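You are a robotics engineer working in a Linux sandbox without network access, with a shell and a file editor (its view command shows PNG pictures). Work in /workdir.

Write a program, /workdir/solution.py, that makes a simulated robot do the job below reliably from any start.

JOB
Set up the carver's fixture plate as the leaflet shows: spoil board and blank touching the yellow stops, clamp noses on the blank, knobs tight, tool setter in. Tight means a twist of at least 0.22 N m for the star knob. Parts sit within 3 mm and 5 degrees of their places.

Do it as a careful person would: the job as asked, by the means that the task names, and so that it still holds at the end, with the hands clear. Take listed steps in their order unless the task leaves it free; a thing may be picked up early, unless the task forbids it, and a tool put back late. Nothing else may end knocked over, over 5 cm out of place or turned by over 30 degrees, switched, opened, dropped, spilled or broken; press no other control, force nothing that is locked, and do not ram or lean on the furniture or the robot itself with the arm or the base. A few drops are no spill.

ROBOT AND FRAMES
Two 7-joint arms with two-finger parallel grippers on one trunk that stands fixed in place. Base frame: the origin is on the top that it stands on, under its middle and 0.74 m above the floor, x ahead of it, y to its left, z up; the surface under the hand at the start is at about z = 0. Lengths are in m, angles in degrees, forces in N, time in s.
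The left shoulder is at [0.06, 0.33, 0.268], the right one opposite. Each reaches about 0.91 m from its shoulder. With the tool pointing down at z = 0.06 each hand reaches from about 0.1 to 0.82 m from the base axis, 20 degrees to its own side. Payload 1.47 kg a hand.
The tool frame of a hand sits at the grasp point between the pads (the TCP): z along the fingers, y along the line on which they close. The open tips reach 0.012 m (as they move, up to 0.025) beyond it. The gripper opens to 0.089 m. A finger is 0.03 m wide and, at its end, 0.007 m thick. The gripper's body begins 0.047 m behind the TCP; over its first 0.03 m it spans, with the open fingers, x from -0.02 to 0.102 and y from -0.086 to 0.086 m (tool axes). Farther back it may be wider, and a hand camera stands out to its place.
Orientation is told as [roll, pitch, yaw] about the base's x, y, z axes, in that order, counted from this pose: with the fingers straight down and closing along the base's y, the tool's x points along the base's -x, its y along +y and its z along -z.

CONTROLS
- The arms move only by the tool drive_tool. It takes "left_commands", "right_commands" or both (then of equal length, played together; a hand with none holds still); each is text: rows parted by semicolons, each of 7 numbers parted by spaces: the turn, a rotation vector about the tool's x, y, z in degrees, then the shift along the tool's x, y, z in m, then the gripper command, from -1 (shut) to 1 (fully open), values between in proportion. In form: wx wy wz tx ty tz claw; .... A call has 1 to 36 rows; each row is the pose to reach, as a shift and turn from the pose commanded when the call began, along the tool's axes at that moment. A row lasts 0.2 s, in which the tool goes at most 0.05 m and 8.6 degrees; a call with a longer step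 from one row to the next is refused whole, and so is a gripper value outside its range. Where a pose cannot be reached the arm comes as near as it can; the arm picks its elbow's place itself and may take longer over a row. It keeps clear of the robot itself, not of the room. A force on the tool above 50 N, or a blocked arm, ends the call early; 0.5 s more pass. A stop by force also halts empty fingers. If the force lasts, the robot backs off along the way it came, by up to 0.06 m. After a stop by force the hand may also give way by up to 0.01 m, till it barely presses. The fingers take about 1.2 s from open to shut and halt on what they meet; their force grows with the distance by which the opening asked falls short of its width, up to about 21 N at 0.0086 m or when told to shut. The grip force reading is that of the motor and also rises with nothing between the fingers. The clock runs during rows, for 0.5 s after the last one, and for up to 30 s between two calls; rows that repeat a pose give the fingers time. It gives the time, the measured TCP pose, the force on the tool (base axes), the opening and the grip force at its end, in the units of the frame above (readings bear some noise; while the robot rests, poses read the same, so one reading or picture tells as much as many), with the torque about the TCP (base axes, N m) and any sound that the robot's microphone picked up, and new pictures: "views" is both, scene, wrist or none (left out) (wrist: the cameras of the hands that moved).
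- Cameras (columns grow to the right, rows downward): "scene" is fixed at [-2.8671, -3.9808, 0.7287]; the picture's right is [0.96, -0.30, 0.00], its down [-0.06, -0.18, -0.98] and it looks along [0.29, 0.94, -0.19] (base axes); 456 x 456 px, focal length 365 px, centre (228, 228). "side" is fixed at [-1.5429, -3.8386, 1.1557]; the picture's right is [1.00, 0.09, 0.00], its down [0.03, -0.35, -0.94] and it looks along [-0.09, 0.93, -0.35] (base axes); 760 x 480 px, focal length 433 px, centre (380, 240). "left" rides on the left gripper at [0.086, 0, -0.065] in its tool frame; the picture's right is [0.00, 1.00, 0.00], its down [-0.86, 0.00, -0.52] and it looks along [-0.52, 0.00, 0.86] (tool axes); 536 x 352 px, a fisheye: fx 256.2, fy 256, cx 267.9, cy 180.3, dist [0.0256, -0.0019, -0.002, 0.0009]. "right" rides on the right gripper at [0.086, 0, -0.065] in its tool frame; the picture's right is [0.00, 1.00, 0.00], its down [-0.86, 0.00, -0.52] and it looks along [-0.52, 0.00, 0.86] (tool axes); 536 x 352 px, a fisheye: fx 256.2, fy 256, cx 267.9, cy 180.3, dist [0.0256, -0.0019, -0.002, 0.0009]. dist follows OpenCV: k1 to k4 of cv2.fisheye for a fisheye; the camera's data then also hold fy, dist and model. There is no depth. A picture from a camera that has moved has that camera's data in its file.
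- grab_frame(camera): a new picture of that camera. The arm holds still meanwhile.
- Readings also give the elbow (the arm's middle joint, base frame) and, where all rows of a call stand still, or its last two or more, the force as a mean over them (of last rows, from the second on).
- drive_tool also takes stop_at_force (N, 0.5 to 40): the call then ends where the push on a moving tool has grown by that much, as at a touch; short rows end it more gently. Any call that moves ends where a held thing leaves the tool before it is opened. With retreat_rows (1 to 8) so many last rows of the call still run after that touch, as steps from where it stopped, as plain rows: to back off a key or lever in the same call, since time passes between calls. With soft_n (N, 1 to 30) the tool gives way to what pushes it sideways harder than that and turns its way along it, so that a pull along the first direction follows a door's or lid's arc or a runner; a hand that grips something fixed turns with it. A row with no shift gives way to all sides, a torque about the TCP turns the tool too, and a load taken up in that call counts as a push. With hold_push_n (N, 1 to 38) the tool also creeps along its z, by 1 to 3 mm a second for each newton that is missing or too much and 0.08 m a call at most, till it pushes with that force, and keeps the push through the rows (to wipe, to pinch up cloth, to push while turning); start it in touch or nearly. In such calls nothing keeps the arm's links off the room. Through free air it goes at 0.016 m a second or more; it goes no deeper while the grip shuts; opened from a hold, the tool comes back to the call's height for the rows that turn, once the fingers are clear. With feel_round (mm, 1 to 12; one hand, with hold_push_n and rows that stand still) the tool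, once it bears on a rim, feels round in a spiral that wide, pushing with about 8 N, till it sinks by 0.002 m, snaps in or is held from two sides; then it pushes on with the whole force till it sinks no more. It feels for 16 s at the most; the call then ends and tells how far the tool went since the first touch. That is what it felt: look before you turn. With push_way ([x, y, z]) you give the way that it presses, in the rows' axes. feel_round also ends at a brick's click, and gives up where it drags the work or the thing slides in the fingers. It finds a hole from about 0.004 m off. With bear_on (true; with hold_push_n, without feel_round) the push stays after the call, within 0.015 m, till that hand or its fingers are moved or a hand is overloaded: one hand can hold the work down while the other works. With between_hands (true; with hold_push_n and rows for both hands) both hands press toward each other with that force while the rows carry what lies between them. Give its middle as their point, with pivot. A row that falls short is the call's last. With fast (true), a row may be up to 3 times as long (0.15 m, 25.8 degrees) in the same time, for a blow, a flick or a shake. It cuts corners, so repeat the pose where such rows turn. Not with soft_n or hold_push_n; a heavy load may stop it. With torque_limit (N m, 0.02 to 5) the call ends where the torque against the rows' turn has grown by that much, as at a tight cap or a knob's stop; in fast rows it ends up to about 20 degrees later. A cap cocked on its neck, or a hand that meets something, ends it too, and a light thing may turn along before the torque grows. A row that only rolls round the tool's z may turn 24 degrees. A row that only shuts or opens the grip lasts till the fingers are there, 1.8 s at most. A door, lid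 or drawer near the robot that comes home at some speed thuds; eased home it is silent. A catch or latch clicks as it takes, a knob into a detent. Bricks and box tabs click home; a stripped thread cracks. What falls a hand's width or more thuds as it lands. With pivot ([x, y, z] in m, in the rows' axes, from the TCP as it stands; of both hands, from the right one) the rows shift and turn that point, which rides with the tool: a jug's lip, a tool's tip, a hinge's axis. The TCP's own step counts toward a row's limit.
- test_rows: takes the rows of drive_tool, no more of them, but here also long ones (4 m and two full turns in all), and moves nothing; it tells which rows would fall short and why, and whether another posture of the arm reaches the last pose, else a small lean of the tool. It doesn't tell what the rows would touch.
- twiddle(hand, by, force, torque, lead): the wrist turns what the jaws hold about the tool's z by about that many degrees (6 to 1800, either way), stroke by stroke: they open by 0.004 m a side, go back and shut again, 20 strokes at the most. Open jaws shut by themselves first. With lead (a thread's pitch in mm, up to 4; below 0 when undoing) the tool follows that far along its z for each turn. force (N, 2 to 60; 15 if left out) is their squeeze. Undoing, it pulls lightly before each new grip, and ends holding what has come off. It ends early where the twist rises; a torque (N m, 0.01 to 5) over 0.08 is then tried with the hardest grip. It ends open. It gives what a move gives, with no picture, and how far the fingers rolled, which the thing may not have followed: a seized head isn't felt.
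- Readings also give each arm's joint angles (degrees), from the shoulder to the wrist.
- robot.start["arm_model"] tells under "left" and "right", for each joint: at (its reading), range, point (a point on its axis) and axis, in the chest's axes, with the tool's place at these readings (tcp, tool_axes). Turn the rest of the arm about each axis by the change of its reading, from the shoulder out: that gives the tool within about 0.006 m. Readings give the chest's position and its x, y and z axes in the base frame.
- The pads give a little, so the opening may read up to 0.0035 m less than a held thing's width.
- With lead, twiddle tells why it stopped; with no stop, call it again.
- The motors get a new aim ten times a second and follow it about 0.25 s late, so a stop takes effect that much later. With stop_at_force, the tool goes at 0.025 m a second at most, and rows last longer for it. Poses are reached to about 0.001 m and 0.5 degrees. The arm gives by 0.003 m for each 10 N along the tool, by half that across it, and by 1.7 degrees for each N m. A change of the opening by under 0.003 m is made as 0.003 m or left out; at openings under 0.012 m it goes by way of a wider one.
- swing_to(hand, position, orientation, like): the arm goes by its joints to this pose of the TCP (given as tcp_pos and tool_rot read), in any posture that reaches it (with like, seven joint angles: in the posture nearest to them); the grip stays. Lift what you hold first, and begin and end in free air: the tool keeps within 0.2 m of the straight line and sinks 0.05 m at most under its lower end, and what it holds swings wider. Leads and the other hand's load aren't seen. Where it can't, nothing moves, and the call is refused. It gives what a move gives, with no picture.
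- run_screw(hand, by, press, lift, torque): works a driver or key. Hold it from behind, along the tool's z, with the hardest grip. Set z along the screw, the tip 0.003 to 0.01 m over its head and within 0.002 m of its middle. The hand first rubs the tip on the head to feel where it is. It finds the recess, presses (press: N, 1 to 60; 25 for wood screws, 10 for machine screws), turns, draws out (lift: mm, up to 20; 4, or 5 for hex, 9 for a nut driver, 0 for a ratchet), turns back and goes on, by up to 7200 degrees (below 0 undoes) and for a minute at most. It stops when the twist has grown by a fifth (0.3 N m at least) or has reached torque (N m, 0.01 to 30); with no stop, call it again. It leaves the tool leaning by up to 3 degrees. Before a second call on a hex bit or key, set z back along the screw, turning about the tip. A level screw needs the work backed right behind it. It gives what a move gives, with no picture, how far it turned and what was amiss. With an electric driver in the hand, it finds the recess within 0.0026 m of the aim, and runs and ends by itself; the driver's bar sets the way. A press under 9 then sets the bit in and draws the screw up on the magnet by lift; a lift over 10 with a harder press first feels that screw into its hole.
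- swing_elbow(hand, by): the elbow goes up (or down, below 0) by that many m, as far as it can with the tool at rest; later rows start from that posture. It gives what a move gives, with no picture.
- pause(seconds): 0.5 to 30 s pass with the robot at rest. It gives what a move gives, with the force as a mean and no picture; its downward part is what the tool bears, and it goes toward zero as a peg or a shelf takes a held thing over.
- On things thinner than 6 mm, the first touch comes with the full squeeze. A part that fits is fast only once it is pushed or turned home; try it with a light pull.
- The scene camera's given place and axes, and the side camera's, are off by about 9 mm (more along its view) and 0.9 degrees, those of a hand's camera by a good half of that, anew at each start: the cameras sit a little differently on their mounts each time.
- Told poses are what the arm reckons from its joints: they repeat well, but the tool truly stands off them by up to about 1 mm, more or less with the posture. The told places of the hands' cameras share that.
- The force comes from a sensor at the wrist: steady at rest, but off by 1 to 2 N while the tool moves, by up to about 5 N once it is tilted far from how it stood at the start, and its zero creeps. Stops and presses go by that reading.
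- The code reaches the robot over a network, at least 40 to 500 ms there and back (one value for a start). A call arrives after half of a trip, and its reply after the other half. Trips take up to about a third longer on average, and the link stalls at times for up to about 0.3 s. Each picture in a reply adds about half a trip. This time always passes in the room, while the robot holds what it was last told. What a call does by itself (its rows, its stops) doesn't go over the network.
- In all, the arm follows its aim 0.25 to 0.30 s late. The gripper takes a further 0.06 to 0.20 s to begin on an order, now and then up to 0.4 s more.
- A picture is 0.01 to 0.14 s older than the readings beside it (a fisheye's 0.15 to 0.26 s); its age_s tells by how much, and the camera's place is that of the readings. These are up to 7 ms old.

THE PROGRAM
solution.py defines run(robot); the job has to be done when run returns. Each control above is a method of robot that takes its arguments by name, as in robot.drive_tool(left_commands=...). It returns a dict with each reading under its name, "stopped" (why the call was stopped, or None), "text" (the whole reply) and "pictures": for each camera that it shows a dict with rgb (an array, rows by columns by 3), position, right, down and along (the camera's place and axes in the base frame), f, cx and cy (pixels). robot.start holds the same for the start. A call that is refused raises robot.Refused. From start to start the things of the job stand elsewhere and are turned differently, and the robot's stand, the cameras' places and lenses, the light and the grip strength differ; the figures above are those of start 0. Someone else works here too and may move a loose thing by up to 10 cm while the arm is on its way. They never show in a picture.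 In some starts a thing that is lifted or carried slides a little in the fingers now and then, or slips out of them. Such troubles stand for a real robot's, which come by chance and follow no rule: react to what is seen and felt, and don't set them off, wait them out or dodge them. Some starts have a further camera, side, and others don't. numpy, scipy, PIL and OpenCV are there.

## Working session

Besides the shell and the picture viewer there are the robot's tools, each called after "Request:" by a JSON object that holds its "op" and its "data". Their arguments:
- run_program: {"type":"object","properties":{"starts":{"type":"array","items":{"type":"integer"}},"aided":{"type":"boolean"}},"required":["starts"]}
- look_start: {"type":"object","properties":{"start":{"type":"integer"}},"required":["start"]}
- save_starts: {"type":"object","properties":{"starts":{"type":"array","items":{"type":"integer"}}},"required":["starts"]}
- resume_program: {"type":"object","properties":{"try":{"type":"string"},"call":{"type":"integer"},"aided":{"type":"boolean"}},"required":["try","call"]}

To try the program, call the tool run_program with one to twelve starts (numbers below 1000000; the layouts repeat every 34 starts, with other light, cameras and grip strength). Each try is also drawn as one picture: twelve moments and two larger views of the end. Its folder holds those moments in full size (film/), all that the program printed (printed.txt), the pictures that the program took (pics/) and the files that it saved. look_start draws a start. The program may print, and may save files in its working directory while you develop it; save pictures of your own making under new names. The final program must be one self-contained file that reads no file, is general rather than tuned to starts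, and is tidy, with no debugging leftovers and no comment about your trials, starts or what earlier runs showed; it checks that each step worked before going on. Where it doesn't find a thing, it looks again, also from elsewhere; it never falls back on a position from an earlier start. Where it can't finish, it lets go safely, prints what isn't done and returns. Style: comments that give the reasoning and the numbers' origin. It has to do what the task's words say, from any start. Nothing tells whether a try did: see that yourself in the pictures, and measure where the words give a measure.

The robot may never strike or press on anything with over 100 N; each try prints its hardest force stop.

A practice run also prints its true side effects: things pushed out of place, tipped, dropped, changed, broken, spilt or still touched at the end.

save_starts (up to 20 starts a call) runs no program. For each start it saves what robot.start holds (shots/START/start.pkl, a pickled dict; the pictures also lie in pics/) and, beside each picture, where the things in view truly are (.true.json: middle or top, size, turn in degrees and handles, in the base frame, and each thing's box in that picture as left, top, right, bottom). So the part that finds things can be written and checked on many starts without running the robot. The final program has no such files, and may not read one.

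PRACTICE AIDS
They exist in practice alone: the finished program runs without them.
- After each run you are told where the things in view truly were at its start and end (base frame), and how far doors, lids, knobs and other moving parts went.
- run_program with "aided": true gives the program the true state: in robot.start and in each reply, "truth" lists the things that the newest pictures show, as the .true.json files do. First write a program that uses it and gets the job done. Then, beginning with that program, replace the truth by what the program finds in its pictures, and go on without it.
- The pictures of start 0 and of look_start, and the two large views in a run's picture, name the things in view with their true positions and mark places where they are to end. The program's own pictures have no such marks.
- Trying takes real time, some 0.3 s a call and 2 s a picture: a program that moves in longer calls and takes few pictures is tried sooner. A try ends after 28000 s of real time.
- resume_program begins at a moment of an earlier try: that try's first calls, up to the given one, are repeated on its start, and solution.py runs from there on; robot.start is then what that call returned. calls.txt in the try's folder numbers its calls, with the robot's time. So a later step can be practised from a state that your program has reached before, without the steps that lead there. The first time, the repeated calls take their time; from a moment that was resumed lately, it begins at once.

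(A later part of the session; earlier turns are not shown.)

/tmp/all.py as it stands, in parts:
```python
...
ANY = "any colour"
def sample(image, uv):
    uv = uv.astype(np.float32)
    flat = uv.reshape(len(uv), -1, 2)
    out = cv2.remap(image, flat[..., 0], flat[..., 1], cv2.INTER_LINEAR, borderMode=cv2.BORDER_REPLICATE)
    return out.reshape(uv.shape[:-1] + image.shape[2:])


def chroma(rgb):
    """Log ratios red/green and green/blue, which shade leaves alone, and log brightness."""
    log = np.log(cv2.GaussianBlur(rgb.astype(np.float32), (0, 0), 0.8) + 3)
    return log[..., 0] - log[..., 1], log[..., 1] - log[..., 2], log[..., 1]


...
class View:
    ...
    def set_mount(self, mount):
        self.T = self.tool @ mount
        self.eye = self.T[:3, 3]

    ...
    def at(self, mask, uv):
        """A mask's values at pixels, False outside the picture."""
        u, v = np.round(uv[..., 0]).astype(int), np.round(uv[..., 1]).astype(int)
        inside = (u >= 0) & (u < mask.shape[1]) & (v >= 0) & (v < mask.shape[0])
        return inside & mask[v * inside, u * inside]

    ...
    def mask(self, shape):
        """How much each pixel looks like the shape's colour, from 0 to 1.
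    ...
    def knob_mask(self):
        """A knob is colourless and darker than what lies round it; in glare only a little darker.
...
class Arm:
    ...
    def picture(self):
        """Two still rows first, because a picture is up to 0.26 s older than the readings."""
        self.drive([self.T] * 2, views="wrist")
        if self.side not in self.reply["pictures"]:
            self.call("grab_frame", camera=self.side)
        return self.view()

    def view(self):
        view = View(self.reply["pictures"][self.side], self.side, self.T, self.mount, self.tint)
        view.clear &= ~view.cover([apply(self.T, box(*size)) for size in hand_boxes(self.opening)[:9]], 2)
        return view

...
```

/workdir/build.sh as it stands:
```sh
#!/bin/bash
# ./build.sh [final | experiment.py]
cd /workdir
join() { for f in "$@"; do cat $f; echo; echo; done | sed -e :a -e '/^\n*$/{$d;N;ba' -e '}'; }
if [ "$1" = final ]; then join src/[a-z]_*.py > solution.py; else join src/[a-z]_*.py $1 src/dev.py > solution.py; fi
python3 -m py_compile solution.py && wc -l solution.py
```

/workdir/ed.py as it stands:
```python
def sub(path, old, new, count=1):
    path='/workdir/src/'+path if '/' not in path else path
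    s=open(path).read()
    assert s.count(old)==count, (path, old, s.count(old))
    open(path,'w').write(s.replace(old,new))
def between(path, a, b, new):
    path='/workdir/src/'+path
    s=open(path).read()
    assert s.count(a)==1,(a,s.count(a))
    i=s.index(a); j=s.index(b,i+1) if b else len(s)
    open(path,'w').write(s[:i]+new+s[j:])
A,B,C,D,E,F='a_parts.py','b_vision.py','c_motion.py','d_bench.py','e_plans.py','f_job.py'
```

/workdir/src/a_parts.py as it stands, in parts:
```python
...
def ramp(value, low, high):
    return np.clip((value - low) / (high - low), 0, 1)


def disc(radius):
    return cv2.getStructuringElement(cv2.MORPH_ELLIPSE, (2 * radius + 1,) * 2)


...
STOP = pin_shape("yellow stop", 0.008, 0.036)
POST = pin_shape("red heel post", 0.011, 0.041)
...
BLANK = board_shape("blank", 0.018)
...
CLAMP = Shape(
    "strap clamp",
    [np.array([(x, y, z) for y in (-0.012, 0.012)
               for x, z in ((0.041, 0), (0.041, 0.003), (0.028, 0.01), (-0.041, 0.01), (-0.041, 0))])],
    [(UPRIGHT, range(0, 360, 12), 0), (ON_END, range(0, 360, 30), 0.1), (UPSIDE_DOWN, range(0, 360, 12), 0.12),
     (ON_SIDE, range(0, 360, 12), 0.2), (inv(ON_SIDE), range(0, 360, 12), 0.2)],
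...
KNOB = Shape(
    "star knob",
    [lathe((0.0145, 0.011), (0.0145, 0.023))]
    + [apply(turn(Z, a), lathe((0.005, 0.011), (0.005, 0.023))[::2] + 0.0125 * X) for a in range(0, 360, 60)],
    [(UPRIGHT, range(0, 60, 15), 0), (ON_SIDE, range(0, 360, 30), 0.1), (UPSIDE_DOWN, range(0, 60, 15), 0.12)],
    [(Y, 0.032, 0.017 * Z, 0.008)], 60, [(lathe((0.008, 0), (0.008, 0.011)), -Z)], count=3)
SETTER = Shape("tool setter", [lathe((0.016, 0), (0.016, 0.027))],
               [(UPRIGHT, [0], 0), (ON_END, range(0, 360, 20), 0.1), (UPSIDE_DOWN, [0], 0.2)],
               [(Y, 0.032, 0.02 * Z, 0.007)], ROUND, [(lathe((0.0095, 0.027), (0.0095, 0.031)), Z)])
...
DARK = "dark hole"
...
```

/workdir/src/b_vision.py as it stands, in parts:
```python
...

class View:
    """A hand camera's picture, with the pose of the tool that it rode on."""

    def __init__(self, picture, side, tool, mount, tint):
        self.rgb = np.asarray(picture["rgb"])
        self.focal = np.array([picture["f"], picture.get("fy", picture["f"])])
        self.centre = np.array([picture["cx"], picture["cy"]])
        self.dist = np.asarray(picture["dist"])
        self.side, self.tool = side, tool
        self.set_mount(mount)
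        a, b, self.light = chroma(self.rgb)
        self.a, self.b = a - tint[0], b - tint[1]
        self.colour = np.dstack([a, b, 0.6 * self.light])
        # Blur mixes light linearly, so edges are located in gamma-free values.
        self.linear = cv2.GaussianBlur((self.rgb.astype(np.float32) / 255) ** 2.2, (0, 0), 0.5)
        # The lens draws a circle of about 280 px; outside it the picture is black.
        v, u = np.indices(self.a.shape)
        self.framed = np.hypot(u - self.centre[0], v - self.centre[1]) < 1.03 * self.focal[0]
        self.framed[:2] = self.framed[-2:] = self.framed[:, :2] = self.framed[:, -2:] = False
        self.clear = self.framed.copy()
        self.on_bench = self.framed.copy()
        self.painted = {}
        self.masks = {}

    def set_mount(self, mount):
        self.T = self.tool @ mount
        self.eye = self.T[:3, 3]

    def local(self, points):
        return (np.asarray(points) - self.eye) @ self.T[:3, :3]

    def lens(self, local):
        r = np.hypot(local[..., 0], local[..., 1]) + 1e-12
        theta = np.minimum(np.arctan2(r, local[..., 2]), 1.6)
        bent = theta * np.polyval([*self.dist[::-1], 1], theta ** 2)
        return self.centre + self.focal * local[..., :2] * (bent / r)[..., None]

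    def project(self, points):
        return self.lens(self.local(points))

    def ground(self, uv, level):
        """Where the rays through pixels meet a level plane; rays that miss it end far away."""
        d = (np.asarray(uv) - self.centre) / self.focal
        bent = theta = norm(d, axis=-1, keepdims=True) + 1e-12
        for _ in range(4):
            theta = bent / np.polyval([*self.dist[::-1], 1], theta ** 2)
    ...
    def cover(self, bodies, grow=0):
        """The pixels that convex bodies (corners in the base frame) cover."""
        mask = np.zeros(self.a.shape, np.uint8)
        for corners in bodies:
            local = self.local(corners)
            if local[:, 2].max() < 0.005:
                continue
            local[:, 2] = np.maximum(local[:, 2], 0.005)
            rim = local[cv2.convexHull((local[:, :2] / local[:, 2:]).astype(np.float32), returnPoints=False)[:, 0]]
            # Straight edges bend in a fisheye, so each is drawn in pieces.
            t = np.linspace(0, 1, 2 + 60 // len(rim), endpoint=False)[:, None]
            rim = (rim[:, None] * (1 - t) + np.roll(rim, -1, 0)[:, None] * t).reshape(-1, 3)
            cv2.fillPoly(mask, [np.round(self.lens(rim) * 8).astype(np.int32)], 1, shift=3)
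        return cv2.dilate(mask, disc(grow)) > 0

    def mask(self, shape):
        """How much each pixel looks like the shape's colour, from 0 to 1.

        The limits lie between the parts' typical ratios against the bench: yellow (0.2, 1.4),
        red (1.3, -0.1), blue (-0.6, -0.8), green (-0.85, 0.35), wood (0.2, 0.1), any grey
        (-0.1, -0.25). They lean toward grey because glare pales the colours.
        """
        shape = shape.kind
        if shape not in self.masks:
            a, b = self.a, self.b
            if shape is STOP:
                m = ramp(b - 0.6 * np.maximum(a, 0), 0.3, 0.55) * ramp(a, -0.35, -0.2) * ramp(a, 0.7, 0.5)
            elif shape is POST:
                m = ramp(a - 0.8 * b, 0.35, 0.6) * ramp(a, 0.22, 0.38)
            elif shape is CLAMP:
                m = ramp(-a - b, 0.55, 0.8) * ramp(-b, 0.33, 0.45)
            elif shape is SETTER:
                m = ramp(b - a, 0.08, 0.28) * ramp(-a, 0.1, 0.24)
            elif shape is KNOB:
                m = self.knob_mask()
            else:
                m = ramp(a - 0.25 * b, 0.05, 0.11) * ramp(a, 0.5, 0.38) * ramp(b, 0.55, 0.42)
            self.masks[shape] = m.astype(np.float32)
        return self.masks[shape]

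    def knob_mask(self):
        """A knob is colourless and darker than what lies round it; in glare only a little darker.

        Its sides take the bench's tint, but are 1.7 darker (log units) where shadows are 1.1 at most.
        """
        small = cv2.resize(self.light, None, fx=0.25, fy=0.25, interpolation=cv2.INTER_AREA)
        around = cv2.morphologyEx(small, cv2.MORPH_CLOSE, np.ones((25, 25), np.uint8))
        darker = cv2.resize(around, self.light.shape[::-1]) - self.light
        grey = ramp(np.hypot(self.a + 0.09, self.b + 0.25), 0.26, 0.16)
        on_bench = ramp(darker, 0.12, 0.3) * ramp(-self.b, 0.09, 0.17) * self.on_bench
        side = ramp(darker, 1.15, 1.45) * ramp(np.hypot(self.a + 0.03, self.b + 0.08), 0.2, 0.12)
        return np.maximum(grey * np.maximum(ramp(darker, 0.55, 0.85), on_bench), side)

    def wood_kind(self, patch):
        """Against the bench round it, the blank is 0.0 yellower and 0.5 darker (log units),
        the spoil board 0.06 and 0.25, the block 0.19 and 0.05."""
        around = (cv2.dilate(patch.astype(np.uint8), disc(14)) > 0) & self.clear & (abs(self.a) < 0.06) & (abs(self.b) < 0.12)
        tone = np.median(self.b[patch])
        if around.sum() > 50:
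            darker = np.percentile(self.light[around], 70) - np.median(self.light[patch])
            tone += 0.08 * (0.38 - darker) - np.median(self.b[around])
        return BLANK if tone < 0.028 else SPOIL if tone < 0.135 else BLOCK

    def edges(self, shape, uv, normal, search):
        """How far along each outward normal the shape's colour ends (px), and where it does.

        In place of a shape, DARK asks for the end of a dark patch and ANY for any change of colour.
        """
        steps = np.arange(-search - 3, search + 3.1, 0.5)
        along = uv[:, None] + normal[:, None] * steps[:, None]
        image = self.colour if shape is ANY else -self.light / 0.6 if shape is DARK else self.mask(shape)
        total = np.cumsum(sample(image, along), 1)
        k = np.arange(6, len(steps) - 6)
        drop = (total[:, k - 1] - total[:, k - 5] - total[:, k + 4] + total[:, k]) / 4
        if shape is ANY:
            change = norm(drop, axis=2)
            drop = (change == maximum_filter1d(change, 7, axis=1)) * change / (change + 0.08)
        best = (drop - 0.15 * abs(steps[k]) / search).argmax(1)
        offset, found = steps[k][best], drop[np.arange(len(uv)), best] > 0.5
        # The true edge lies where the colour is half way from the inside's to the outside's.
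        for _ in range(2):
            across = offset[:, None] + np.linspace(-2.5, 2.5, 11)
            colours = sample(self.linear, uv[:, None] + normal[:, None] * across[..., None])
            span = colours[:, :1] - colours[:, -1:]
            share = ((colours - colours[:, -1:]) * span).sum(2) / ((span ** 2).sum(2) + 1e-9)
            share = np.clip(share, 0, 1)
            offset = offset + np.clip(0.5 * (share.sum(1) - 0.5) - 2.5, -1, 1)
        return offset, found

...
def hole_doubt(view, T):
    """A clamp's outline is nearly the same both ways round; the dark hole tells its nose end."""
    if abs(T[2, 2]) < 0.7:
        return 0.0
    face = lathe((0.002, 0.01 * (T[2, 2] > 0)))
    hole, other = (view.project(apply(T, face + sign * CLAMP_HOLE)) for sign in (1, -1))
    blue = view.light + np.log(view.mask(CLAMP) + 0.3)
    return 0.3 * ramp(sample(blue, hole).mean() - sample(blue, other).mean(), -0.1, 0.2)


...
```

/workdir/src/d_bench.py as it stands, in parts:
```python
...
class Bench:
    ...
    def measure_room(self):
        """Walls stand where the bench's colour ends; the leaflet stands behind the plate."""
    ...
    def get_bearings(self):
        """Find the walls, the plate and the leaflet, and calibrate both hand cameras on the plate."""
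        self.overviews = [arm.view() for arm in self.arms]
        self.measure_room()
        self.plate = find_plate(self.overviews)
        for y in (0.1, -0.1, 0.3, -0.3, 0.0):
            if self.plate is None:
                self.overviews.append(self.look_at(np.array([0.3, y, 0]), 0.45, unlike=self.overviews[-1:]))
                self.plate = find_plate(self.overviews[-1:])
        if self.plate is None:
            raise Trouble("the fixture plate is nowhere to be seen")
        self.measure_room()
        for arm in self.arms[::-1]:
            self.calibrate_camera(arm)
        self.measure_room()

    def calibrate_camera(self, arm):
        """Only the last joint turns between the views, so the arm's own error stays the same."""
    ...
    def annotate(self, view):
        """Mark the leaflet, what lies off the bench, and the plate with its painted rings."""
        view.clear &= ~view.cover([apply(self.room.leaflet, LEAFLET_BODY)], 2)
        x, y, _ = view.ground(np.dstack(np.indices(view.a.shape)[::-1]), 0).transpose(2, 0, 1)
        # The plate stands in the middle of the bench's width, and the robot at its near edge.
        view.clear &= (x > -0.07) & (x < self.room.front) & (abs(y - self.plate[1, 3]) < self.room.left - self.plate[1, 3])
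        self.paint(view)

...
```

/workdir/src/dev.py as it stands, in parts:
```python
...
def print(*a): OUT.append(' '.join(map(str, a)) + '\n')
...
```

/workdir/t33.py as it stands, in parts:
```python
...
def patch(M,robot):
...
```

```bash
cd /workdir && export OMP_NUM_THREADS=1; cat t50.py t48.py; sed -n 482,521p src/b_vision.py; cat src/e_plans.py; free -m; cat /sys/fs/cgroup/memory.max /sys/fs/cgroup/memory.events /sys/fs/cgroup/memory.peak 2>/dev/null
```

```text
import resource,t48,lib,sys
log=lib.load(sys.argv[1]);print('after load',resource.getrusage(0).ru_maxrss/1000)
j=lib.Job(t48.Replay(log,int(sys.argv[2])));lib.dev=lambda *a:None
try:j.work()
except t48.Stop as e:print(e)
print('peak',resource.getrusage(0).ru_maxrss/1000)
# replay a run's calls through the present program: python3 t48.py run upto ; stops at first divergence or at call upto
from lib import *
import lib
class Stop(Exception):pass
class Replay:
    class Refused(Exception):pass
    def __init__(s,log,upto):s.log=log;s.i=0;s.start=log[0][2];s.upto=upto
    def __getattr__(s,name):
        def f(**kw):
            s.i+=1
            if s.i>=min(s.upto,len(s.log)):raise Stop(f'end at {s.i}')
            n,k,r=s.log[s.i]
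            if n!=name or set(k)!=set(kw):raise Stop(f'diverged at {s.i}: {name} {list(kw)} vs {n} {list(k)}')
            if isinstance(r,str):raise s.Refused(r)
            return r
        return f
def replay(run,upto,quiet=True):
    log=load(run);r=Replay(log,upto);j=Job(r)
    if quiet:lib.dev=lambda *a:None
    try:j.work()
    except Stop as e:print(e)
    except Trouble as e:print('gave up',e)
    return j,log
if __name__=='__main__':
    j,log=replay(sys.argv[1],int(sys.argv[2]))
    b=j.bench
    for p in b.parts:print(p.shape.name,p.middle,round(p.lean),'yaw %.0f'%np.degrees(np.arctan2(p.T[1,0],p.T[0,0])),round(p.misfit,2),'fitted'*(p.place is not None))
    for a in b.arms:print(np.degrees(a.tried).round(),[np.degrees(q).round() for q in a.shunned])
def bench_share(views, points):
    """For points on the bench's level: how often they have its colour, and how often they are seen."""
    hits, seen = 0, 0
    for view in views:
        uv = view.project(points)
        visible = view.at(view.clear, uv)
        hits = hits + (visible & view.at((abs(view.a) < 0.11) & (abs(view.b) < 0.125), uv))
        seen = seen + visible
    return hits, seen


def bench_edge(views, start, direction, across):
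    """How far from start the bench's colour reaches along a direction, over a strip across it."""
    steps = np.arange(0, 0.9, 0.005)
    points = start + steps[:, None, None] * direction + across[:, None] * np.cross(Z, direction)
    hits, seen = bench_share(views, points)
    # The edge is where the evidence for the bench's colour stops adding up.
    last = np.cumsum(hits.sum(1) - 0.3 * seen.sum(1)).argmax()
    return steps[last] if hits[last].any() and seen[last + 1:last + 8].sum() >= 20 else None


def find_leaflet(views, plate):
    """The leaflet's pose: bench colour lies just outside its foot and lower sides, none inside."""
    foot, side = np.linspace(-0.205, 0.205, 30), np.linspace(0.005, 0.1, 10)
    slope = unit(LEAFLET_BODY[1] - LEAFLET_BODY[0])

    def border(inset):
        return np.vstack([np.outer(foot, Y) + inset * (slope if inset > 0 else X)]
                         + [np.outer(side, slope) + sign * (0.21 - inset) * Y for sign in (1, -1)])

    best = plate @ shift([0.19, 0, -PLATE_TOP])
    for inset, reach, swing, count in ((0.02, 0.14, 6, 15), (0.008, 0.024, 3, 9), (0.003, 0.006, 1, 7)):
        steps = np.linspace(-reach, reach, count)
        poses = [best @ shift([x, y, 0]) @ turn(Z, a) for x in steps for y in steps for a in np.linspace(-swing, swing, 5)]
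        inside, outside = (np.array([apply(T, points) for T in poses]) for points in (border(inset), border(-inset)))
        scores = bench_share(views, outside)[0].sum(1) - 2 * bench_share(views, inside)[0].sum(1)
        best = poses[scores.argmax()]
    return best


# -------------------------------------------------------------------------------- planning grasps

# The tool's tilt about its closing axis. Past these limits the camera (below zero) or the
# gripper's back comes within 15 mm of the bench; they differ by 90, enough to stand a pin up.
TILTS = (-60, -45, -30, -15, 15, 30, 45, 60)
LEAST_TILT, MOST_TILT = -33, 63
PAD = np.array(list(itertools.product(np.linspace(-PAD_HALF_WIDTH, PAD_HALF_WIDTH, 33), [0], np.linspace(-0.036, 0, 37))))

Grasp = collections.namedtuple("Grasp", "tool held width")
Way = collections.namedtuple("Way", "cost arm tool opening posture")


def workable(tool):
    """Whether the fingers close about level and the hand leans no more than it may."""
    tilt = np.degrees(np.arctan2(tool[2, 0], -tool[2, 2]))
    return abs(tool[2, 1]) < 0.43 and LEAST_TILT < tilt < MOST_TILT


def grasps(shape, T, tilts, cramped=False):
    """The ways to pinch a part in a pose, tilted from whichever of its own axes points down the most.

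    cramped: also far from its middle, and with the pads' leading edge only just past the point held.
    """
    pinches = [pinch for pinch in shape.pinches if cramped or abs(pinch[2][0]) < 0.026]
    if shape.spin < 180 and abs(T[2, 2]) < 0.99:
        T = T @ turn(Z, np.degrees(np.arctan2(T[2, 1], T[2, 0])))
    spins = range(0, 180, shape.spin) if abs(T[2, 2]) > 0.85 else [0]
    for spin, (axis, width, point, depth), sign, tilt in itertools.product(spins, pinches, (1, -1), tilts):
        frame = T @ turn(Z, spin)
        down = min((side * other for other in (X, Y, Z) if other @ axis == 0 for side in (1, -1)),
                   key=lambda direction: frame[2, :3] @ direction)
        across = np.cross(sign * axis, down)
        hand = pose(np.c_[across, sign * axis, down]) @ turn(Y, tilt)
        if not workable(frame @ hand):
            continue
        # The pads' lowest corner stays 1.5 mm above the floor; the point to hold lies midway across them.
        pad = apply(hand, PAD + tip_reach(width) * Z)
        lowest, room = (pad @ down).max(), apply(frame, point)[2] - shape.lowest(T) - 0.0015
        # Along a lying pin, the pads still have 7 mm of its head when they reach no further than the point.
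        pasts = [max(0.006, 0.35 * width)] + [0] * bool(shape in PINS and across[2])
        leads = [(side * across, past) for side in (1, -1) if side * tilt >= 0 for past in pasts]
        for lead, past in leads if cramped else [(0 * across, 0)]:
            leading = pad[pad @ lead > (pad @ lead).max() - 0.0002]
            level = lowest - np.clip(max(depth, lowest - (leading @ down).max()), 0.0005, max(room, 0.0005))
            section = pad[abs(pad @ down - level) < 0.001]
            spot = section.mean(0)
            spot += lead * max(((section - spot) @ lead).max() - past, 0)
            hand[:3, 3] = point - spot - (level - spot @ down) * down
            inside, body = apply(inv(hand), shape.skin)[:, None], hand_boxes(width)[8:]
            if not ((inside > body[:, 0] - 0.005) & (inside < body[:, 1] + 0.005)).all(2).any():
                yield Grasp(frame @ hand, inv(hand), width)


def ways(arms, tools, widths, relief, slacks, load=NO_LOAD):
    """For each tool pose, the ways in which arms can come down on it with the fingers apart.

    The cost rises as the room beside the fingers, or the slack between them and the part, shrinks.
    """
    roomy = collections.defaultdict(dict)
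    for n, (tool, width) in enumerate(zip(tools, widths)):
        options = []
        for slack in slacks if workable(tool) else ():
            opening = round(width + 2 * slack, 4)
            margin = relief.margin(apply(tool, hand_skin(width, opening)))
            if margin:
                options.append((0.0015 / margin + 0.002 / max(slack, 0.001) + 0.012 * angle(tool[:3, 2], -Z), opening))
        if options:
            roomy[min(options)[1]][n] = min(options)[0]
    found = [[] for _ in tools]
    for arm, (opening, costs) in itertools.product(arms, roomy.items()):
        for n, posture, more in zip(costs, *arm.reach([tools[n] for n in costs], opening, load)):
            if np.isfinite(more):
                found[n].append(Way(costs[n] + more, arm, tools[n], opening, posture))
    return found


def plan_delivery(arm, shape, grasp, goals, relief, square=False):
    """The best way to set a grasped part down in one of the goal poses, or None.

    square: the tool's axis has to be the part's, as for turning a knob.
    """
    if square and (angle(grasp.held[:3, 2], -Z) > 4 or norm(grasp.held[:2, 3]) > 0.0025):
        return None
    tools = [goal @ inv(grasp.held) for goal in goals]
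    found = ways([arm], tools, [grasp.width] * len(tools), relief, [0.004], apply(grasp.held, shape.corners))
    return min(itertools.chain(*found), key=lambda way: way.cost, default=None)


def plan_move(bench, part, goals, twist, square=False, anyhow=False):
    """The cheapest (way to pick, grasp) from which the part can go to one of the goals, or None.

    A plumb hand is preferred to a tilted one; anyhow: failing both, a cramped grasp will do.
    twist: the most by which the upper arm may be twisted.
    """
    relief = bench.relief(without=part)
    deliveries = {}
    for tilts, cramped in [((0,), False), (TILTS, False)] + [((0, *TILTS), True)] * anyhow:
        options = list(grasps(part.shape, part.T, tilts, cramped))
        found = ways(bench.arms, [grasp.tool for grasp in options], [grasp.width for grasp in options],
                     relief, (0.008, 0.005, 0.003))
        picks = [(way.cost + 0.25 * (way.arm is not bench.arm) + 5 * abs(inv(grasp.held)[0, 3]), way, grasp)
                 for grasp, some in zip(options, found) for way in some if abs(way.posture[2]) < twist]
        best = (np.inf, None)
        for cost, way, grasp in sorted(picks, key=lambda pick: pick[0]):
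            if cost + 0.8 > best[0]:
                break
            # Grasps that differ only by the part's symmetry are delivered alike.
            key = (way.arm, *grasp.held[:3, 2 * (part.shape.spin < 180):].round(4).flat)
            if key not in deliveries:
                deliveries[key] = plan_delivery(way.arm, part.shape, grasp, goals, relief, square)
            if deliveries[key] is not None and cost + deliveries[key].cost < best[0]:
                best = (cost + deliveries[key].cost, (way, grasp))
        if best[1]:
            return best[1]
    return None


def lying(shape):
    return [ON_END] if shape is CLAMP else [ON_END, inv(ON_END)]


def bare(bench, relief, points):
    """How far points lie from everything that stands on the bench, and from its borders."""
    things = cv2.distanceTransform((relief.height == 0).astype(np.uint8), cv2.DIST_L2, 5)[relief.cells(points)] / 1000
    return np.min([things, bench.room.gap(points), ball_gap(points, bench.uprights), points[..., 0] - 0.03], 0)


def lay_bys(bench, part, turns, level=0):
    """Poses for a part on bare spots of the bench; one that lies is turned so that a hand can stand it up."""
    shape, relief = part.shape, bench.relief(without=part)
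    spots = np.array(list(itertools.product(np.arange(0.14, 0.62, 0.02), bench.plate[1, 3] + np.arange(-0.5, 0.51, 0.02), [0.03])))
    # The hand needs 0.05 m more room beside tall things than the part does.
    tall = np.minimum(bench.room.gap(spots), ball_gap(spots, bench.uprights))
    room = np.min([bare(bench, relief, spots), tall - 0.05, np.full(len(spots), shape.radius + 0.07)], 0)
    handy = np.max([ramp(abs(norm(spots[:, :2] - arm.chain.shoulder[:2], axis=1) - 0.42), 0.2, 0.1) for arm in bench.arms], 0)
    # Not where it lies now, since something made that place awkward.
    away = norm(spots[:, :2] - part.middle[:2], axis=1)
    scores = np.where((room > 0.04) & (handy > 0) & (away > 0.05), room + 0.05 * handy - 0.04 * away, 0)
    poses = []
    for _ in range(6):
        spot = spots[scores.argmax()]
        scores[norm(spots - spot, axis=1) < 0.12] = 0
        poses += [shape.resting(turn(Z, yaw) @ turned, spot, level) for turned in turns for yaw in range(0, 360, 30)]
    poses = list(itertools.compress(poses, bare(bench, relief, carry(np.array(poses), shape.skin)).min(1) > 0.018))
    onward = [(n, grasp) for n, T in enumerate(poses) if abs(T[2, 2]) < 0.3
              for grasp in grasps(shape, T, (-30, 60)) if workable(inv(grasp.held))]
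    found = ways(bench.arms, [grasp.tool for _, grasp in onward], [grasp.width for _, grasp in onward], relief, [0.008])
    return [poses[n] for n in sorted({n for (n, _), some in zip(onward, found) if some})] or poses


def plan_drag(bench, part):
    """For a low part with no room for the fingers beside it: (way, move) to drag it into the open by its top."""
    others = bench.relief(without=part)
    body = apply(part.T, part.shape.skin)
    # Anything taller would topple, and the setter has its button on top.
    if np.ptp(body[:, 2]) > 0.028:
        return None
    top = body[body[:, 2] > body[:, 2].max() - 0.001].mean(0)
    tools = [tool_pose(top + tip_reach(0) * Z, yaw) for yaw in range(0, 360, 15)]
    options = sorted(itertools.chain(*ways(bench.arms, tools, [0] * len(tools), others, [0])), key=lambda way: way.cost)
    # A pin is dragged lengthwise only, as it would roll away sideways.
    lengthwise = unit(part.T[:3, 2 * (part.shape in PINS)] * (1, 1, 0))
    for distance, heading in itertools.product((0.03, 0.06, 0.09, 0.12, 0.015), range(0, 360, 180 if part.shape in PINS else 45)):
        move = distance * apply(turn(Z, heading), lengthwise)
        path = [shift(share * move) for share in np.linspace(0, 1, 7)]
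        # It may graze what it lies beside, but must come no closer to anything.
        gaps = bare(bench, others, carry(np.array(path), body)).min(1)
        if gaps[1:].min() < min(gaps[0], 0.005) or gaps[-1] < 0.002:
            continue
        after = list(grasps(part.shape, path[-1] @ part.T, (0, *TILTS)))
        if any(ways(bench.arms, [grasp.tool for grasp in after], [grasp.width for grasp in after], others, [0.008])):
            for way in options[:6]:
                if all(ways([way.arm], [T @ way.tool for T in path], [0] * len(path), others, [0])):
                    return way, move
    return None
               total        used        free      shared  buff/cache   available
Mem:            3984         325        3212          13         677        3659
Swap:              0           0           0
```

```bash
cd /workdir && export OMP_NUM_THREADS=1; python3 - <<'EOF'
from ed import *
between(B,'''class View:''','''    def set_mount''','''class View:
    """A hand camera's picture, with the pose of the tool that it rode on.

    The images derived from it take 12 MB, so only those in use are kept; copies of a view share them.
    """

    def __init__(self, picture, side, tool, mount, tint):
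        self.rgb = np.asarray(picture["rgb"])
        self.focal = np.array([picture["f"], picture.get("fy", picture["f"])])
        self.centre = np.array([picture["cx"], picture["cy"]])
        self.dist = np.asarray(picture["dist"])
        self.side, self.tool, self.tint = side, tool, tint
        self.set_mount(mount)
        # The lens draws a circle of about 280 px; outside it the picture is black.
        v, u = np.indices(self.rgb.shape[:2])
        self.clear = np.hypot(u - self.centre[0], v - self.centre[1]) < 1.03 * self.focal[0]
        self.clear[:2] = self.clear[-2:] = self.clear[:, :2] = self.clear[:, -2:] = False
        self.on_bench = self.clear.copy()
        self.painted = {}

    def __hash__(self):
        return id(self.rgb)

    def __eq__(self, other):
        return self.rgb is other.rgb

    @functools.lru_cache(4)
    def colours(self):
        """The two colour ratios against the bench's, and the brightness."""
        a, b, light = chroma(self.rgb)
        return a - self.tint[0], b - self.tint[1], light

    @functools.lru_cache(4)
    def linear(self):
        """Blur mixes light linearly, so edges are located in gamma-free values."""
        return cv2.GaussianBlur((self.rgb.astype(np.float32) / 255) ** 2.2, (0, 0), 0.5)

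''')
sub(B,"mask = np.zeros(self.a.shape, np.uint8)","mask = np.zeros(self.clear.shape, np.uint8)")
sub(B,"    def mask(self, shape):","    @functools.lru_cache(12)\n    def mask(self, shape):")
between(B,'''        shape = shape.kind
        if shape not in self.masks:''','''    def knob_mask''','''        a, b, _ = self.colours()
        if shape.kind is STOP:
            return ramp(b - 0.6 * np.maximum(a, 0), 0.3, 0.55) * ramp(a, -0.35, -0.2) * ramp(a, 0.7, 0.5)
        if shape.kind is POST:
            return ramp(a - 0.8 * b, 0.35, 0.6) * ramp(a, 0.22, 0.38)
        if shape.kind is CLAMP:
            return ramp(-a - b, 0.55, 0.8) * ramp(-b, 0.33, 0.45)
        if shape.kind is SETTER:
            return ramp(b - a, 0.08, 0.28) * ramp(-a, 0.1, 0.24)
        if shape.kind is KNOB:
            return self.knob_mask()
        return ramp(a - 0.25 * b, 0.05, 0.11) * ramp(a, 0.5, 0.38) * ramp(b, 0.55, 0.42)

''')
between(B,'''        small = cv2.resize(self.light''','''        return np.maximum(grey''','''        a, b, light = self.colours()
        small = cv2.resize(light, None, fx=0.25, fy=0.25, interpolation=cv2.INTER_AREA)
        around = cv2.morphologyEx(small, cv2.MORPH_CLOSE, np.ones((25, 25), np.uint8))
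        darker = cv2.resize(around, light.shape[::-1]) - light
        grey = ramp(np.hypot(a + 0.09, b + 0.25), 0.26, 0.16)
        on_bench = ramp(darker, 0.12, 0.3) * ramp(-b, 0.09, 0.17) * self.on_bench
        side = ramp(darker, 1.15, 1.45) * ramp(np.hypot(a + 0.03, b + 0.08), 0.2, 0.12)
''')
between(B,'''        around = (cv2.dilate(patch''','''        return BLANK if''','''        a, b, light = self.colours()
        around = (cv2.dilate(patch.astype(np.uint8), disc(14)) > 0) & self.clear & (abs(a) < 0.06) & (abs(b) < 0.12)
        tone = np.median(b[patch])
        if around.sum() > 50:
            darker = np.percentile(light[around], 70) - np.median(light[patch])
            tone += 0.08 * (0.38 - darker) - np.median(b[around])
''')
sub(B,'''        image = self.colour if shape is ANY else -self.light / 0.6 if shape is DARK else self.mask(shape)
        total = np.cumsum(sample(image, along), 1)
''','''        if shape is ANY:
            values = np.dstack([sample(image, along) for image in self.colours()]) * (1, 1, 0.6)
        else:
            values = sample(self.colours()[2], along) / -0.6 if shape is DARK else sample(self.mask(shape), along)
        total = np.cumsum(values, 1)
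''')
sub(B,"sample(self.linear, ","sample(self.linear(), ")
sub(B,"blue = view.light + np.log","blue = view.colours()[2] + np.log")
sub(B,'''        hits = hits + (visible & view.at((abs(view.a) < 0.11) & (abs(view.b) < 0.125), uv))''','''        a, b, _ = view.colours()
        hits = hits + (visible & view.at((abs(a) < 0.11) & (abs(b) < 0.125), uv))''')
sub(D,"np.indices(view.a.shape)","np.indices(view.clear.shape)")
sub(D,'''            self.calibrate_camera(arm)
        self.measure_room()
''','''            self.calibrate_camera(arm)
        self.measure_room()
        self.overviews = []
''')
EOF
grep -n "framed\|view\.a\b\|view\.b\b\|\.light\|self\.a\b\|\.masks" src/*.py; python3 -c "import numpy;print(numpy.__version__)"; time python3 t50.py 022_start13 260
```

```text
2.3.5
imports 97
log 127
25 rss 203 traced [39, 73] views 4
50 rss 222 traced [50, 80] views 10
75 rss 215 traced [59, 93] views 17
100 rss 234 traced [59, 92] views 17
yellow stop: the right arm was stopped on its way: stopped in row 8 (right hand): the held thing left the tool; the commanded pose is now the measured one.
125 rss 214 traced [55, 89] views 13
yellow stop: no hand can get at it.
150 rss 247 traced [56, 133] views 13
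175 rss 255 traced [63, 98] views 21
diverged at 189: swing_to ['hand', 'position', 'orientation', 'like'] vs drive_tool ['right_commands', 'views']
peak 300.4
real	1m8.832s
user	1m7.367s
sys	0m0.682s
```

```bash
cd /workdir; ./build.sh
```

```text
2287 solution.py
```

Request:
{"op": "run_program", "data": {"starts": [12,18,19,20,22,23,25,26], "aided": true}}

```text
start 12: the program ran to its end; ended at 1488 s after 539 calls; force stops 0; side effects: none; picture: runs/023_start12/film.png
truly, at the start (base frame, m): yellow stop middle [0.331, 0.477, 0.018], turned -31.0 degrees; red heel post middle [0.198, 0.308, 0.021], turned -177.0 degrees; blue strap clamp middle [0.043, -0.103, 0.005], turned -97.0 degrees; yellow stop middle [0.514, 0.318, 0.018], turned -162.0 degrees; red heel post middle [0.165, 0.379, 0.011], turned -63.0 degrees; blue strap clamp middle [0.431, -0.047, 0.005], turned -27.0 degrees; yellow stop middle [0.157, 0.096, 0.018], turned -163.0 degrees; red heel post middle [0.424, 0.181, 0.021], turned 20.0 degrees; blue strap clamp middle [0.351, -0.265, 0.005], turned 153.0 degrees; spoil board middle [0.062, 0.168, 0.005], turned -121.0 degrees; thick carving blank middle [0.289, 0.329, 0.009], turned -91.0 degrees; green tool setter middle [0.35, -0.169, 0.016], turned -152.0 degrees; star knob middle [0.221, -0.311, 0.012], turned 58.0 degrees; star knob middle [0.225, -0.16, 0.012], turned -20.0 degrees; star knob middle [0.095, -0.202, 0.012], turned -105.0 degrees; leaflet middle [0.581, 0.045, 0.133], turned -89.0 degrees
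truly, at the end (base frame, m): yellow stop middle [0.283, 0.147, 0.023], turned -76.0 degrees; red heel post middle [0.195, 0.096, 0.026], turned -180.0 degrees; blue strap clamp middle [0.224, 0.0, 0.051], turned -90.0 degrees; yellow stop middle [0.32, 0.099, 0.023], turned 40.0 degrees; red heel post middle [0.195, 0.0, 0.026], turned 18.0 degrees; blue strap clamp middle [0.343, 0.048, 0.051], turned 90.0 degrees; yellow stop middle [0.32, -0.002, 0.023], turned 179.0 degrees; red heel post middle [0.371, 0.048, 0.026], turned -9.0 degrees; blue strap clamp middle [0.225, 0.096, 0.051], turned -90.0 degrees; spoil board middle [0.284, 0.049, 0.023], turned -90.0 degrees; thick carving blank middle [0.284, 0.049, 0.037], turned -90.0 degrees; green tool setter middle [0.354, -0.06, 0.026], turned -131.0 degrees; star knob middle [0.233, 0.096, 0.067], turned -146.0 degrees; star knob middle [0.333, 0.048, 0.067], turned 121.0 degrees; star knob middle [0.233, 0.0, 0.067], turned -3.0 degrees
[303] REFUSED swing_to it found no way there; nothing moved
star knob: there is no room to set it down as it is held.
The fixture is set up.
calls 540 cpu 48

start 18: the program ran to its end; ended at 1477 s after 551 calls; force stops 0; side effects: none; picture: runs/023_start18/film.png
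truly, at the start (base frame, m): yellow stop middle [0.399, 0.113, 0.018], turned -29.0 degrees; red heel post middle [0.354, 0.422, 0.021], turned -142.0 degrees; blue strap clamp middle [0.18, -0.454, 0.005], turned -48.0 degrees; yellow stop middle [0.189, 0.298, 0.018], turned 7.0 degrees; red heel post middle [0.539, 0.311, 0.011], turned 82.0 degrees; blue strap clamp middle [0.499, -0.433, 0.005], turned -108.0 degrees; yellow stop middle [0.095, -0.028, 0.018], turned -160.0 degrees; red heel post middle [0.451, -0.016, 0.021], turned -111.0 degrees; blue strap clamp middle [0.425, -0.158, 0.005], turned -149.0 degrees; spoil board middle [0.209, 0.23, 0.005], turned -104.0 degrees; thick carving blank middle [0.32, 0.255, 0.009], turned -90.0 degrees; green tool setter middle [0.195, -0.251, 0.016], turned 87.0 degrees; star knob middle [0.305, -0.344, 0.012], turned -90.0 degrees; star knob middle [0.092, -0.436, 0.012], turned 27.0 degrees; star knob middle [0.407, -0.317, 0.012], turned 144.0 degrees; drilled post block middle [0.441, 0.25, 0.01], turned -99.0 degrees
truly, at the end (base frame, m): yellow stop middle [0.283, 0.047, 0.023], turned 12.0 degrees; red heel post middle [0.371, -0.052, 0.026], turned 131.0 degrees; blue strap clamp middle [0.224, -0.1, 0.051], turned -89.0 degrees; yellow stop middle [0.32, -0.002, 0.023], turned -11.0 degrees; blue strap clamp middle [0.223, -0.003, 0.051], turned -90.0 degrees; yellow stop middle [0.32, -0.102, 0.023], turned -175.0 degrees; red heel post middle [0.195, -0.004, 0.026], turned 20.0 degrees; blue strap clamp middle [0.343, -0.052, 0.051], turned 90.0 degrees; spoil board middle [0.284, -0.051, 0.023], turned 90.0 degrees; thick carving blank middle [0.284, -0.052, 0.037], turned -90.0 degrees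; green tool setter middle [0.353, -0.16, 0.026], turned 85.0 degrees; star knob middle [0.233, -0.004, 0.067], turned -55.0 degrees; star knob middle [0.233, -0.1, 0.067], turned -92.0 degrees; star knob middle [0.333, -0.052, 0.067], turned 130.0 degrees
yellow stop: no hand can get at it.
[289] REFUSED swing_to it found no way there; nothing moved
[292] REFUSED swing_to it found no way there; nothing moved
The fixture is set up.
calls 552 cpu 60

start 19: the program ran to its end; ended at 1398 s after 487 calls; force stops 0; side effects: none; picture: runs/023_start19/film.png
truly, at the start (base frame, m): yellow stop middle [0.595, 0.344, 0.018], turned -89.0 degrees; red heel post middle [0.535, 0.44, 0.021], turned 7.0 degrees; blue strap clamp middle [0.398, -0.139, 0.005], turned 63.0 degrees; yellow stop middle [0.472, 0.471, 0.018], turned -144.0 degrees; red heel post middle [0.439, 0.139, 0.021], turned -64.0 degrees; blue strap clamp middle [0.254, -0.303, 0.005], turned 89.0 degrees; yellow stop middle [0.416, 0.245, 0.018], turned -106.0 degrees; red heel post middle [0.154, 0.317, 0.021], turned 163.0 degrees; spoil board middle [0.282, 0.548, 0.005], turned 25.0 degrees; thick carving blank middle [0.274, 0.369, 0.009], turned -94.0 degrees; green tool setter middle [0.287, -0.101, 0.016], turned -155.0 degrees; drilled post block middle [0.403, 0.373, 0.01], turned -90.0 degrees
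truly, at the end (base frame, m): yellow stop middle [0.283, 0.197, 0.023], turned 178.0 degrees; red heel post middle [0.371, 0.098, 0.026], turned -70.0 degrees; blue strap clamp middle [0.224, 0.145, 0.051], turned -90.0 degrees; yellow stop middle [0.32, 0.148, 0.023], turned 101.0 degrees; red heel post middle [0.195, 0.146, 0.026], turned -108.0 degrees; blue strap clamp middle [0.223, 0.05, 0.051], turned -90.0 degrees; yellow stop middle [0.32, 0.048, 0.023], turned 20.0 degrees; red heel post middle [0.195, 0.05, 0.026], turned -175.0 degrees; blue strap clamp middle [0.343, 0.098, 0.051], turned 90.0 degrees; spoil board middle [0.284, 0.099, 0.023], turned -90.0 degrees; thick carving blank middle [0.284, 0.098, 0.037], turned -90.0 degrees; green tool setter middle [0.354, -0.009, 0.026], turned -105.0 degrees; star knob middle [0.333, 0.098, 0.067], turned 170.0 degrees; star knob middle [0.233, 0.05, 0.067], turned -78.0 degrees; star knob middle [0.233, 0.146, 0.067], turned -121.0 degrees
red heel post: there is no room to set it down as it is held.
The fixture is set up.
calls 488 cpu 45

start 20: the program ran to its end; ended at 1331 s after 433 calls; force stops 0; side effects: none; picture: runs/023_start20/film.png
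truly, at the start (base frame, m): yellow stop middle [0.671, 0.222, 0.018], turned -164.0 degrees; red heel post middle [0.614, 0.128, 0.021], turned -83.0 degrees; blue strap clamp middle [0.327, -0.335, 0.005], turned 141.0 degrees; yellow stop middle [0.133, 0.036, 0.018], turned 49.0 degrees; red heel post middle [0.155, 0.207, 0.021], turned 153.0 degrees; blue strap clamp middle [0.25, -0.562, 0.005], turned 112.0 degrees; yellow stop middle [0.581, 0.248, 0.018], turned 101.0 degrees; red heel post middle [0.542, 0.161, 0.021], turned -71.0 degrees; blue strap clamp middle [0.543, -0.471, 0.005], turned -116.0 degrees; spoil board middle [0.261, 0.16, 0.005], turned -90.0 degrees; thick carving blank middle [0.349, 0.182, 0.009], turned -96.0 degrees; green tool setter middle [0.319, -0.482, 0.016], turned -138.0 degrees; star knob middle [0.472, -0.398, 0.012], turned -126.0 degrees; star knob middle [0.155, -0.235, 0.012], turned 122.0 degrees; star knob middle [0.399, -0.422, 0.012], turned 7.0 degrees; drilled post block middle [0.453, 0.173, 0.01], turned -90.0 degrees
truly, at the end (base frame, m): yellow stop middle [0.333, -0.003, 0.023], turned 110.0 degrees; blue strap clamp middle [0.393, -0.102, 0.051], turned 90.0 degrees; yellow stop middle [0.37, -0.152, 0.023], turned -4.0 degrees; red heel post middle [0.245, -0.15, 0.026], turned -160.0 degrees; blue strap clamp middle [0.274, -0.149, 0.051], turned -90.0 degrees; yellow stop middle [0.37, -0.052, 0.023], turned 69.0 degrees; red heel post middle [0.245, -0.053, 0.026], turned -142.0 degrees; blue strap clamp middle [0.273, -0.054, 0.051], turned -90.0 degrees; spoil board middle [0.334, -0.102, 0.023], turned -90.0 degrees; thick carving blank middle [0.334, -0.102, 0.037], turned -90.0 degrees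; green tool setter middle [0.403, -0.21, 0.026], turned 104.0 degrees; star knob middle [0.383, -0.102, 0.067], turned 140.0 degrees; star knob middle [0.283, -0.15, 0.067], turned -74.0 degrees; star knob middle [0.283, -0.054, 0.067], turned -133.0 degrees
The fixture is set up.
calls 434 cpu 37

start 22: the program ran to its end; ended at 1318 s after 445 calls; force stops 0; side effects: none; picture: runs/023_start22/film.png
truly, at the start (base frame, m): yellow stop middle [0.297, 0.064, 0.018], turned 93.0 degrees; red heel post middle [0.408, 0.317, 0.021], turned 15.0 degrees; blue strap clamp middle [0.134, -0.153, 0.005], turned -23.0 degrees; yellow stop middle [0.452, -0.133, 0.018], turned 61.0 degrees; red heel post middle [0.58, 0.223, 0.021], turned 100.0 degrees; blue strap clamp middle [0.235, -0.286, 0.005], turned 70.0 degrees; yellow stop middle [0.294, 0.182, 0.018], turned -89.0 degrees; red heel post middle [0.472, 0.297, 0.021], turned 49.0 degrees; blue strap clamp middle [0.218, -0.544, 0.005], turned -94.0 degrees; spoil board middle [0.148, 0.141, 0.005], turned 59.0 degrees; thick carving blank middle [0.351, 0.194, 0.009], turned -89.0 degrees; green tool setter middle [0.253, -0.412, 0.016], turned -53.0 degrees; star knob middle [0.475, -0.019, 0.012], turned -156.0 degrees; star knob middle [0.486, -0.568, 0.012], turned 90.0 degrees; star knob middle [0.47, -0.258, 0.012], turned 141.0 degrees; drilled post block middle [0.453, 0.173, 0.01], turned -90.0 degrees
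truly, at the end (base frame, m): yellow stop middle [0.37, -0.052, 0.023], turned 101.0 degrees; blue strap clamp middle [0.393, -0.103, 0.051], turned 90.0 degrees; yellow stop middle [0.37, -0.152, 0.023], turned 38.0 degrees; red heel post middle [0.245, -0.054, 0.026], turned 43.0 degrees; blue strap clamp middle [0.274, -0.055, 0.051], turned -90.0 degrees; yellow stop middle [0.333, -0.003, 0.023], turned -70.0 degrees; red heel post middle [0.421, -0.101, 0.026], turned -19.0 degrees; blue strap clamp middle [0.275, -0.149, 0.051], turned -90.0 degrees; spoil board middle [0.334, -0.101, 0.023], turned -90.0 degrees; thick carving blank middle [0.334, -0.101, 0.037], turned -90.0 degrees; green tool setter middle [0.404, -0.21, 0.026], turned -28.0 degrees; star knob middle [0.383, -0.102, 0.067], turned -116.0 degrees; star knob middle [0.283, -0.15, 0.067], turned -136.0 degrees; star knob middle [0.283, -0.054, 0.067], turned -56.0 degrees
spoil board: it did not come up with the hand.
The fixture is set up.
calls 446 cpu 32

start 23: the program ran to its end; ended at 1338 s after 454 calls; force stops 0; side effects: none; picture: runs/023_start23/film.png
truly, at the start (base frame, m): yellow stop middle [0.244, 0.229, 0.018], turned -59.0 degrees; red heel post middle [0.289, 0.251, 0.021], turned 174.0 degrees; blue strap clamp middle [0.484, -0.124, 0.005], turned -178.0 degrees; yellow stop middle [0.491, -0.008, 0.018], turned 152.0 degrees; red heel post middle [0.492, 0.394, 0.021], turned -27.0 degrees; blue strap clamp middle [0.152, -0.258, 0.005], turned 83.0 degrees; yellow stop middle [0.185, 0.251, 0.018], turned 121.0 degrees; red heel post middle [0.134, 0.086, 0.021], turned -25.0 degrees; blue strap clamp middle [0.219, -0.373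, 0.005], turned -101.0 degrees; spoil board middle [0.078, 0.163, 0.005], turned 129.0 degrees; thick carving blank middle [0.346, 0.273, 0.009], turned -91.0 degrees; green tool setter middle [0.525, -0.418, 0.016], turned -163.0 degrees; star knob middle [0.392, -0.404, 0.012], turned 64.0 degrees; star knob middle [0.179, -0.175, 0.012], turned -172.0 degrees; star knob middle [0.448, -0.304, 0.012], turned 78.0 degrees; drilled post block middle [0.453, 0.273, 0.01], turned -90.0 degrees
truly, at the end (base frame, m): yellow stop middle [0.37, 0.048, 0.023], turned -71.0 degrees; red heel post middle [0.245, 0.046, 0.026], turned 146.0 degrees; blue strap clamp middle [0.274, 0.046, 0.051], turned -90.0 degrees; yellow stop middle [0.37, -0.052, 0.023], turned 168.0 degrees; red heel post middle [0.421, -0.002, 0.026], turned -109.0 degrees; blue strap clamp middle [0.392, -0.001, 0.051], turned 90.0 degrees; yellow stop middle [0.333, 0.096, 0.023], turned 152.0 degrees; red heel post middle [0.245, -0.05, 0.026], turned 32.0 degrees; blue strap clamp middle [0.275, -0.05, 0.051], turned -90.0 degrees; thick carving blank middle [0.334, -0.002, 0.037], turned -90.0 degrees; green tool setter middle [0.403, -0.11, 0.026], turned -132.0 degrees; star knob middle [0.283, -0.05, 0.067], turned -151.0 degrees; star knob middle [0.383, -0.002, 0.067], turned -10.0 degrees; star knob middle [0.283, 0.046, 0.067], turned -135.0 degrees
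strap clamp: no hand can get at it.
The fixture is set up.
calls 455 cpu 43

start 25: the program ran to its end; ended at 1344 s after 473 calls; force stops 0; side effects: none; picture: runs/023_start25/film.png
truly, at the start (base frame, m): yellow stop middle [0.16, 0.14, 0.018], turned -5.0 degrees; red heel post middle [0.546, 0.28, 0.021], turned 22.0 degrees; blue strap clamp middle [0.139, -0.127, 0.005], turned 105.0 degrees; yellow stop middle [0.194, 0.297, 0.018], turned 82.0 degrees; red heel post middle [0.431, 0.217, 0.011], turned -4.0 degrees; blue strap clamp middle [0.179, 0.052, 0.005], turned 159.0 degrees; yellow stop middle [0.502, 0.196, 0.018], turned 60.0 degrees; red heel post middle [0.496, -0.014, 0.021], turned 32.0 degrees; blue strap clamp middle [0.333, -0.284, 0.005], turned 128.0 degrees; spoil board middle [0.264, 0.339, 0.005], turned -94.0 degrees; thick carving blank middle [0.351, 0.429, 0.009], turned 95.0 degrees; green tool setter middle [0.264, -0.178, 0.016], turned -107.0 degrees; star knob middle [0.454, -0.15, 0.012], turned 109.0 degrees; star knob middle [0.423, -0.252, 0.012], turned 76.0 degrees; star knob middle [0.253, -0.413, 0.012], turned 65.0 degrees; leaflet middle [0.629, -0.028, 0.133], turned -91.0 degrees
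truly, at the end (base frame, m): yellow stop middle [0.37, 0.098, 0.023], turned -52.0 degrees; red heel post middle [0.421, 0.048, 0.026], turned -46.0 degrees; blue strap clamp middle [0.274, 0.096, 0.051], turned -90.0 degrees; yellow stop middle [0.37, -0.002, 0.023], turned 11.0 degrees; blue strap clamp middle [0.392, 0.048, 0.051], turned 90.0 degrees; yellow stop middle [0.333, 0.147, 0.023], turned 91.0 degrees; red heel post middle [0.245, 0.096, 0.026], turned -5.0 degrees; blue strap clamp middle [0.274, 0.0, 0.051], turned -90.0 degrees; spoil board middle [0.334, 0.049, 0.023], turned 90.0 degrees; thick carving blank middle [0.334, 0.049, 0.037], turned 90.0 degrees; green tool setter middle [0.403, -0.06, 0.026], turned -139.0 degrees; star knob middle [0.383, 0.048, 0.067], turned -138.0 degrees; star knob middle [0.283, 0.096, 0.067], turned -104.0 degrees; star knob middle [0.283, 0.0, 0.067], turned -123.0 degrees
strap clamp: the fingers met something beside it.
The fixture is set up.
calls 474 cpu 42

start 26: the program ran to its end; ended at 1412 s after 534 calls; force stops 0; side effects: none; picture: runs/023_start26/film.png
truly, at the start (base frame, m): yellow stop middle [0.277, 0.287, 0.018], turned -128.0 degrees; red heel post middle [0.541, 0.475, 0.021], turned -11.0 degrees; blue strap clamp middle [0.481, 0.152, 0.005], turned -150.0 degrees; yellow stop middle [0.589, 0.302, 0.018], turned -166.0 degrees; red heel post middle [0.167, 0.279, 0.011], turned 61.0 degrees; blue strap clamp middle [0.149, 0.067, 0.005], turned 57.0 degrees; yellow stop middle [0.285, 0.368, 0.018], turned 93.0 degrees; red heel post middle [0.545, 0.308, 0.021], turned -92.0 degrees; blue strap clamp middle [0.529, -0.321, 0.005], turned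 -94.0 degrees; spoil board middle [0.476, 0.521, 0.005], turned 167.0 degrees; thick carving blank middle [0.275, 0.503, 0.009], turned -95.0 degrees; green tool setter middle [0.343, -0.095, 0.016], turned -159.0 degrees; star knob middle [0.274, -0.306, 0.012], turned 8.0 degrees; star knob middle [0.441, -0.333, 0.012], turned -123.0 degrees; star knob middle [0.49, -0.189, 0.012], turned -105.0 degrees; drilled post block middle [0.453, 0.373, 0.01], turned -90.0 degrees
truly, at the end (base frame, m): yellow stop middle [0.37, 0.048, 0.023], turned -130.0 degrees; red heel post middle [0.245, 0.146, 0.026], turned -80.0 degrees; blue strap clamp middle [0.274, 0.051, 0.051], turned -90.0 degrees; yellow stop middle [0.333, 0.197, 0.023], turned 129.0 degrees; red heel post middle [0.245, 0.05, 0.026], turned 142.0 degrees; blue strap clamp middle [0.393, 0.099, 0.051], turned 90.0 degrees; yellow stop middle [0.37, 0.148, 0.023], turned 120.0 degrees; red heel post middle [0.421, 0.098, 0.026], turned 172.0 degrees; blue strap clamp middle [0.274, 0.147, 0.051], turned -90.0 degrees; spoil board middle [0.334, 0.099, 0.023], turned 90.0 degrees; thick carving blank middle [0.334, 0.099, 0.037], turned 90.0 degrees; green tool setter middle [0.404, -0.01, 0.026], turned 136.0 degrees; star knob middle [0.283, 0.05, 0.067], turned 29.0 degrees; star knob middle [0.383, 0.098, 0.067], turned 17.0 degrees; star knob middle [0.283, 0.146, 0.067], turned 79.0 degrees
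red heel post: the fingers did not close on it.
strap clamp: it did not come up with the hand.
The fixture is set up.
calls 535 cpu 48
```

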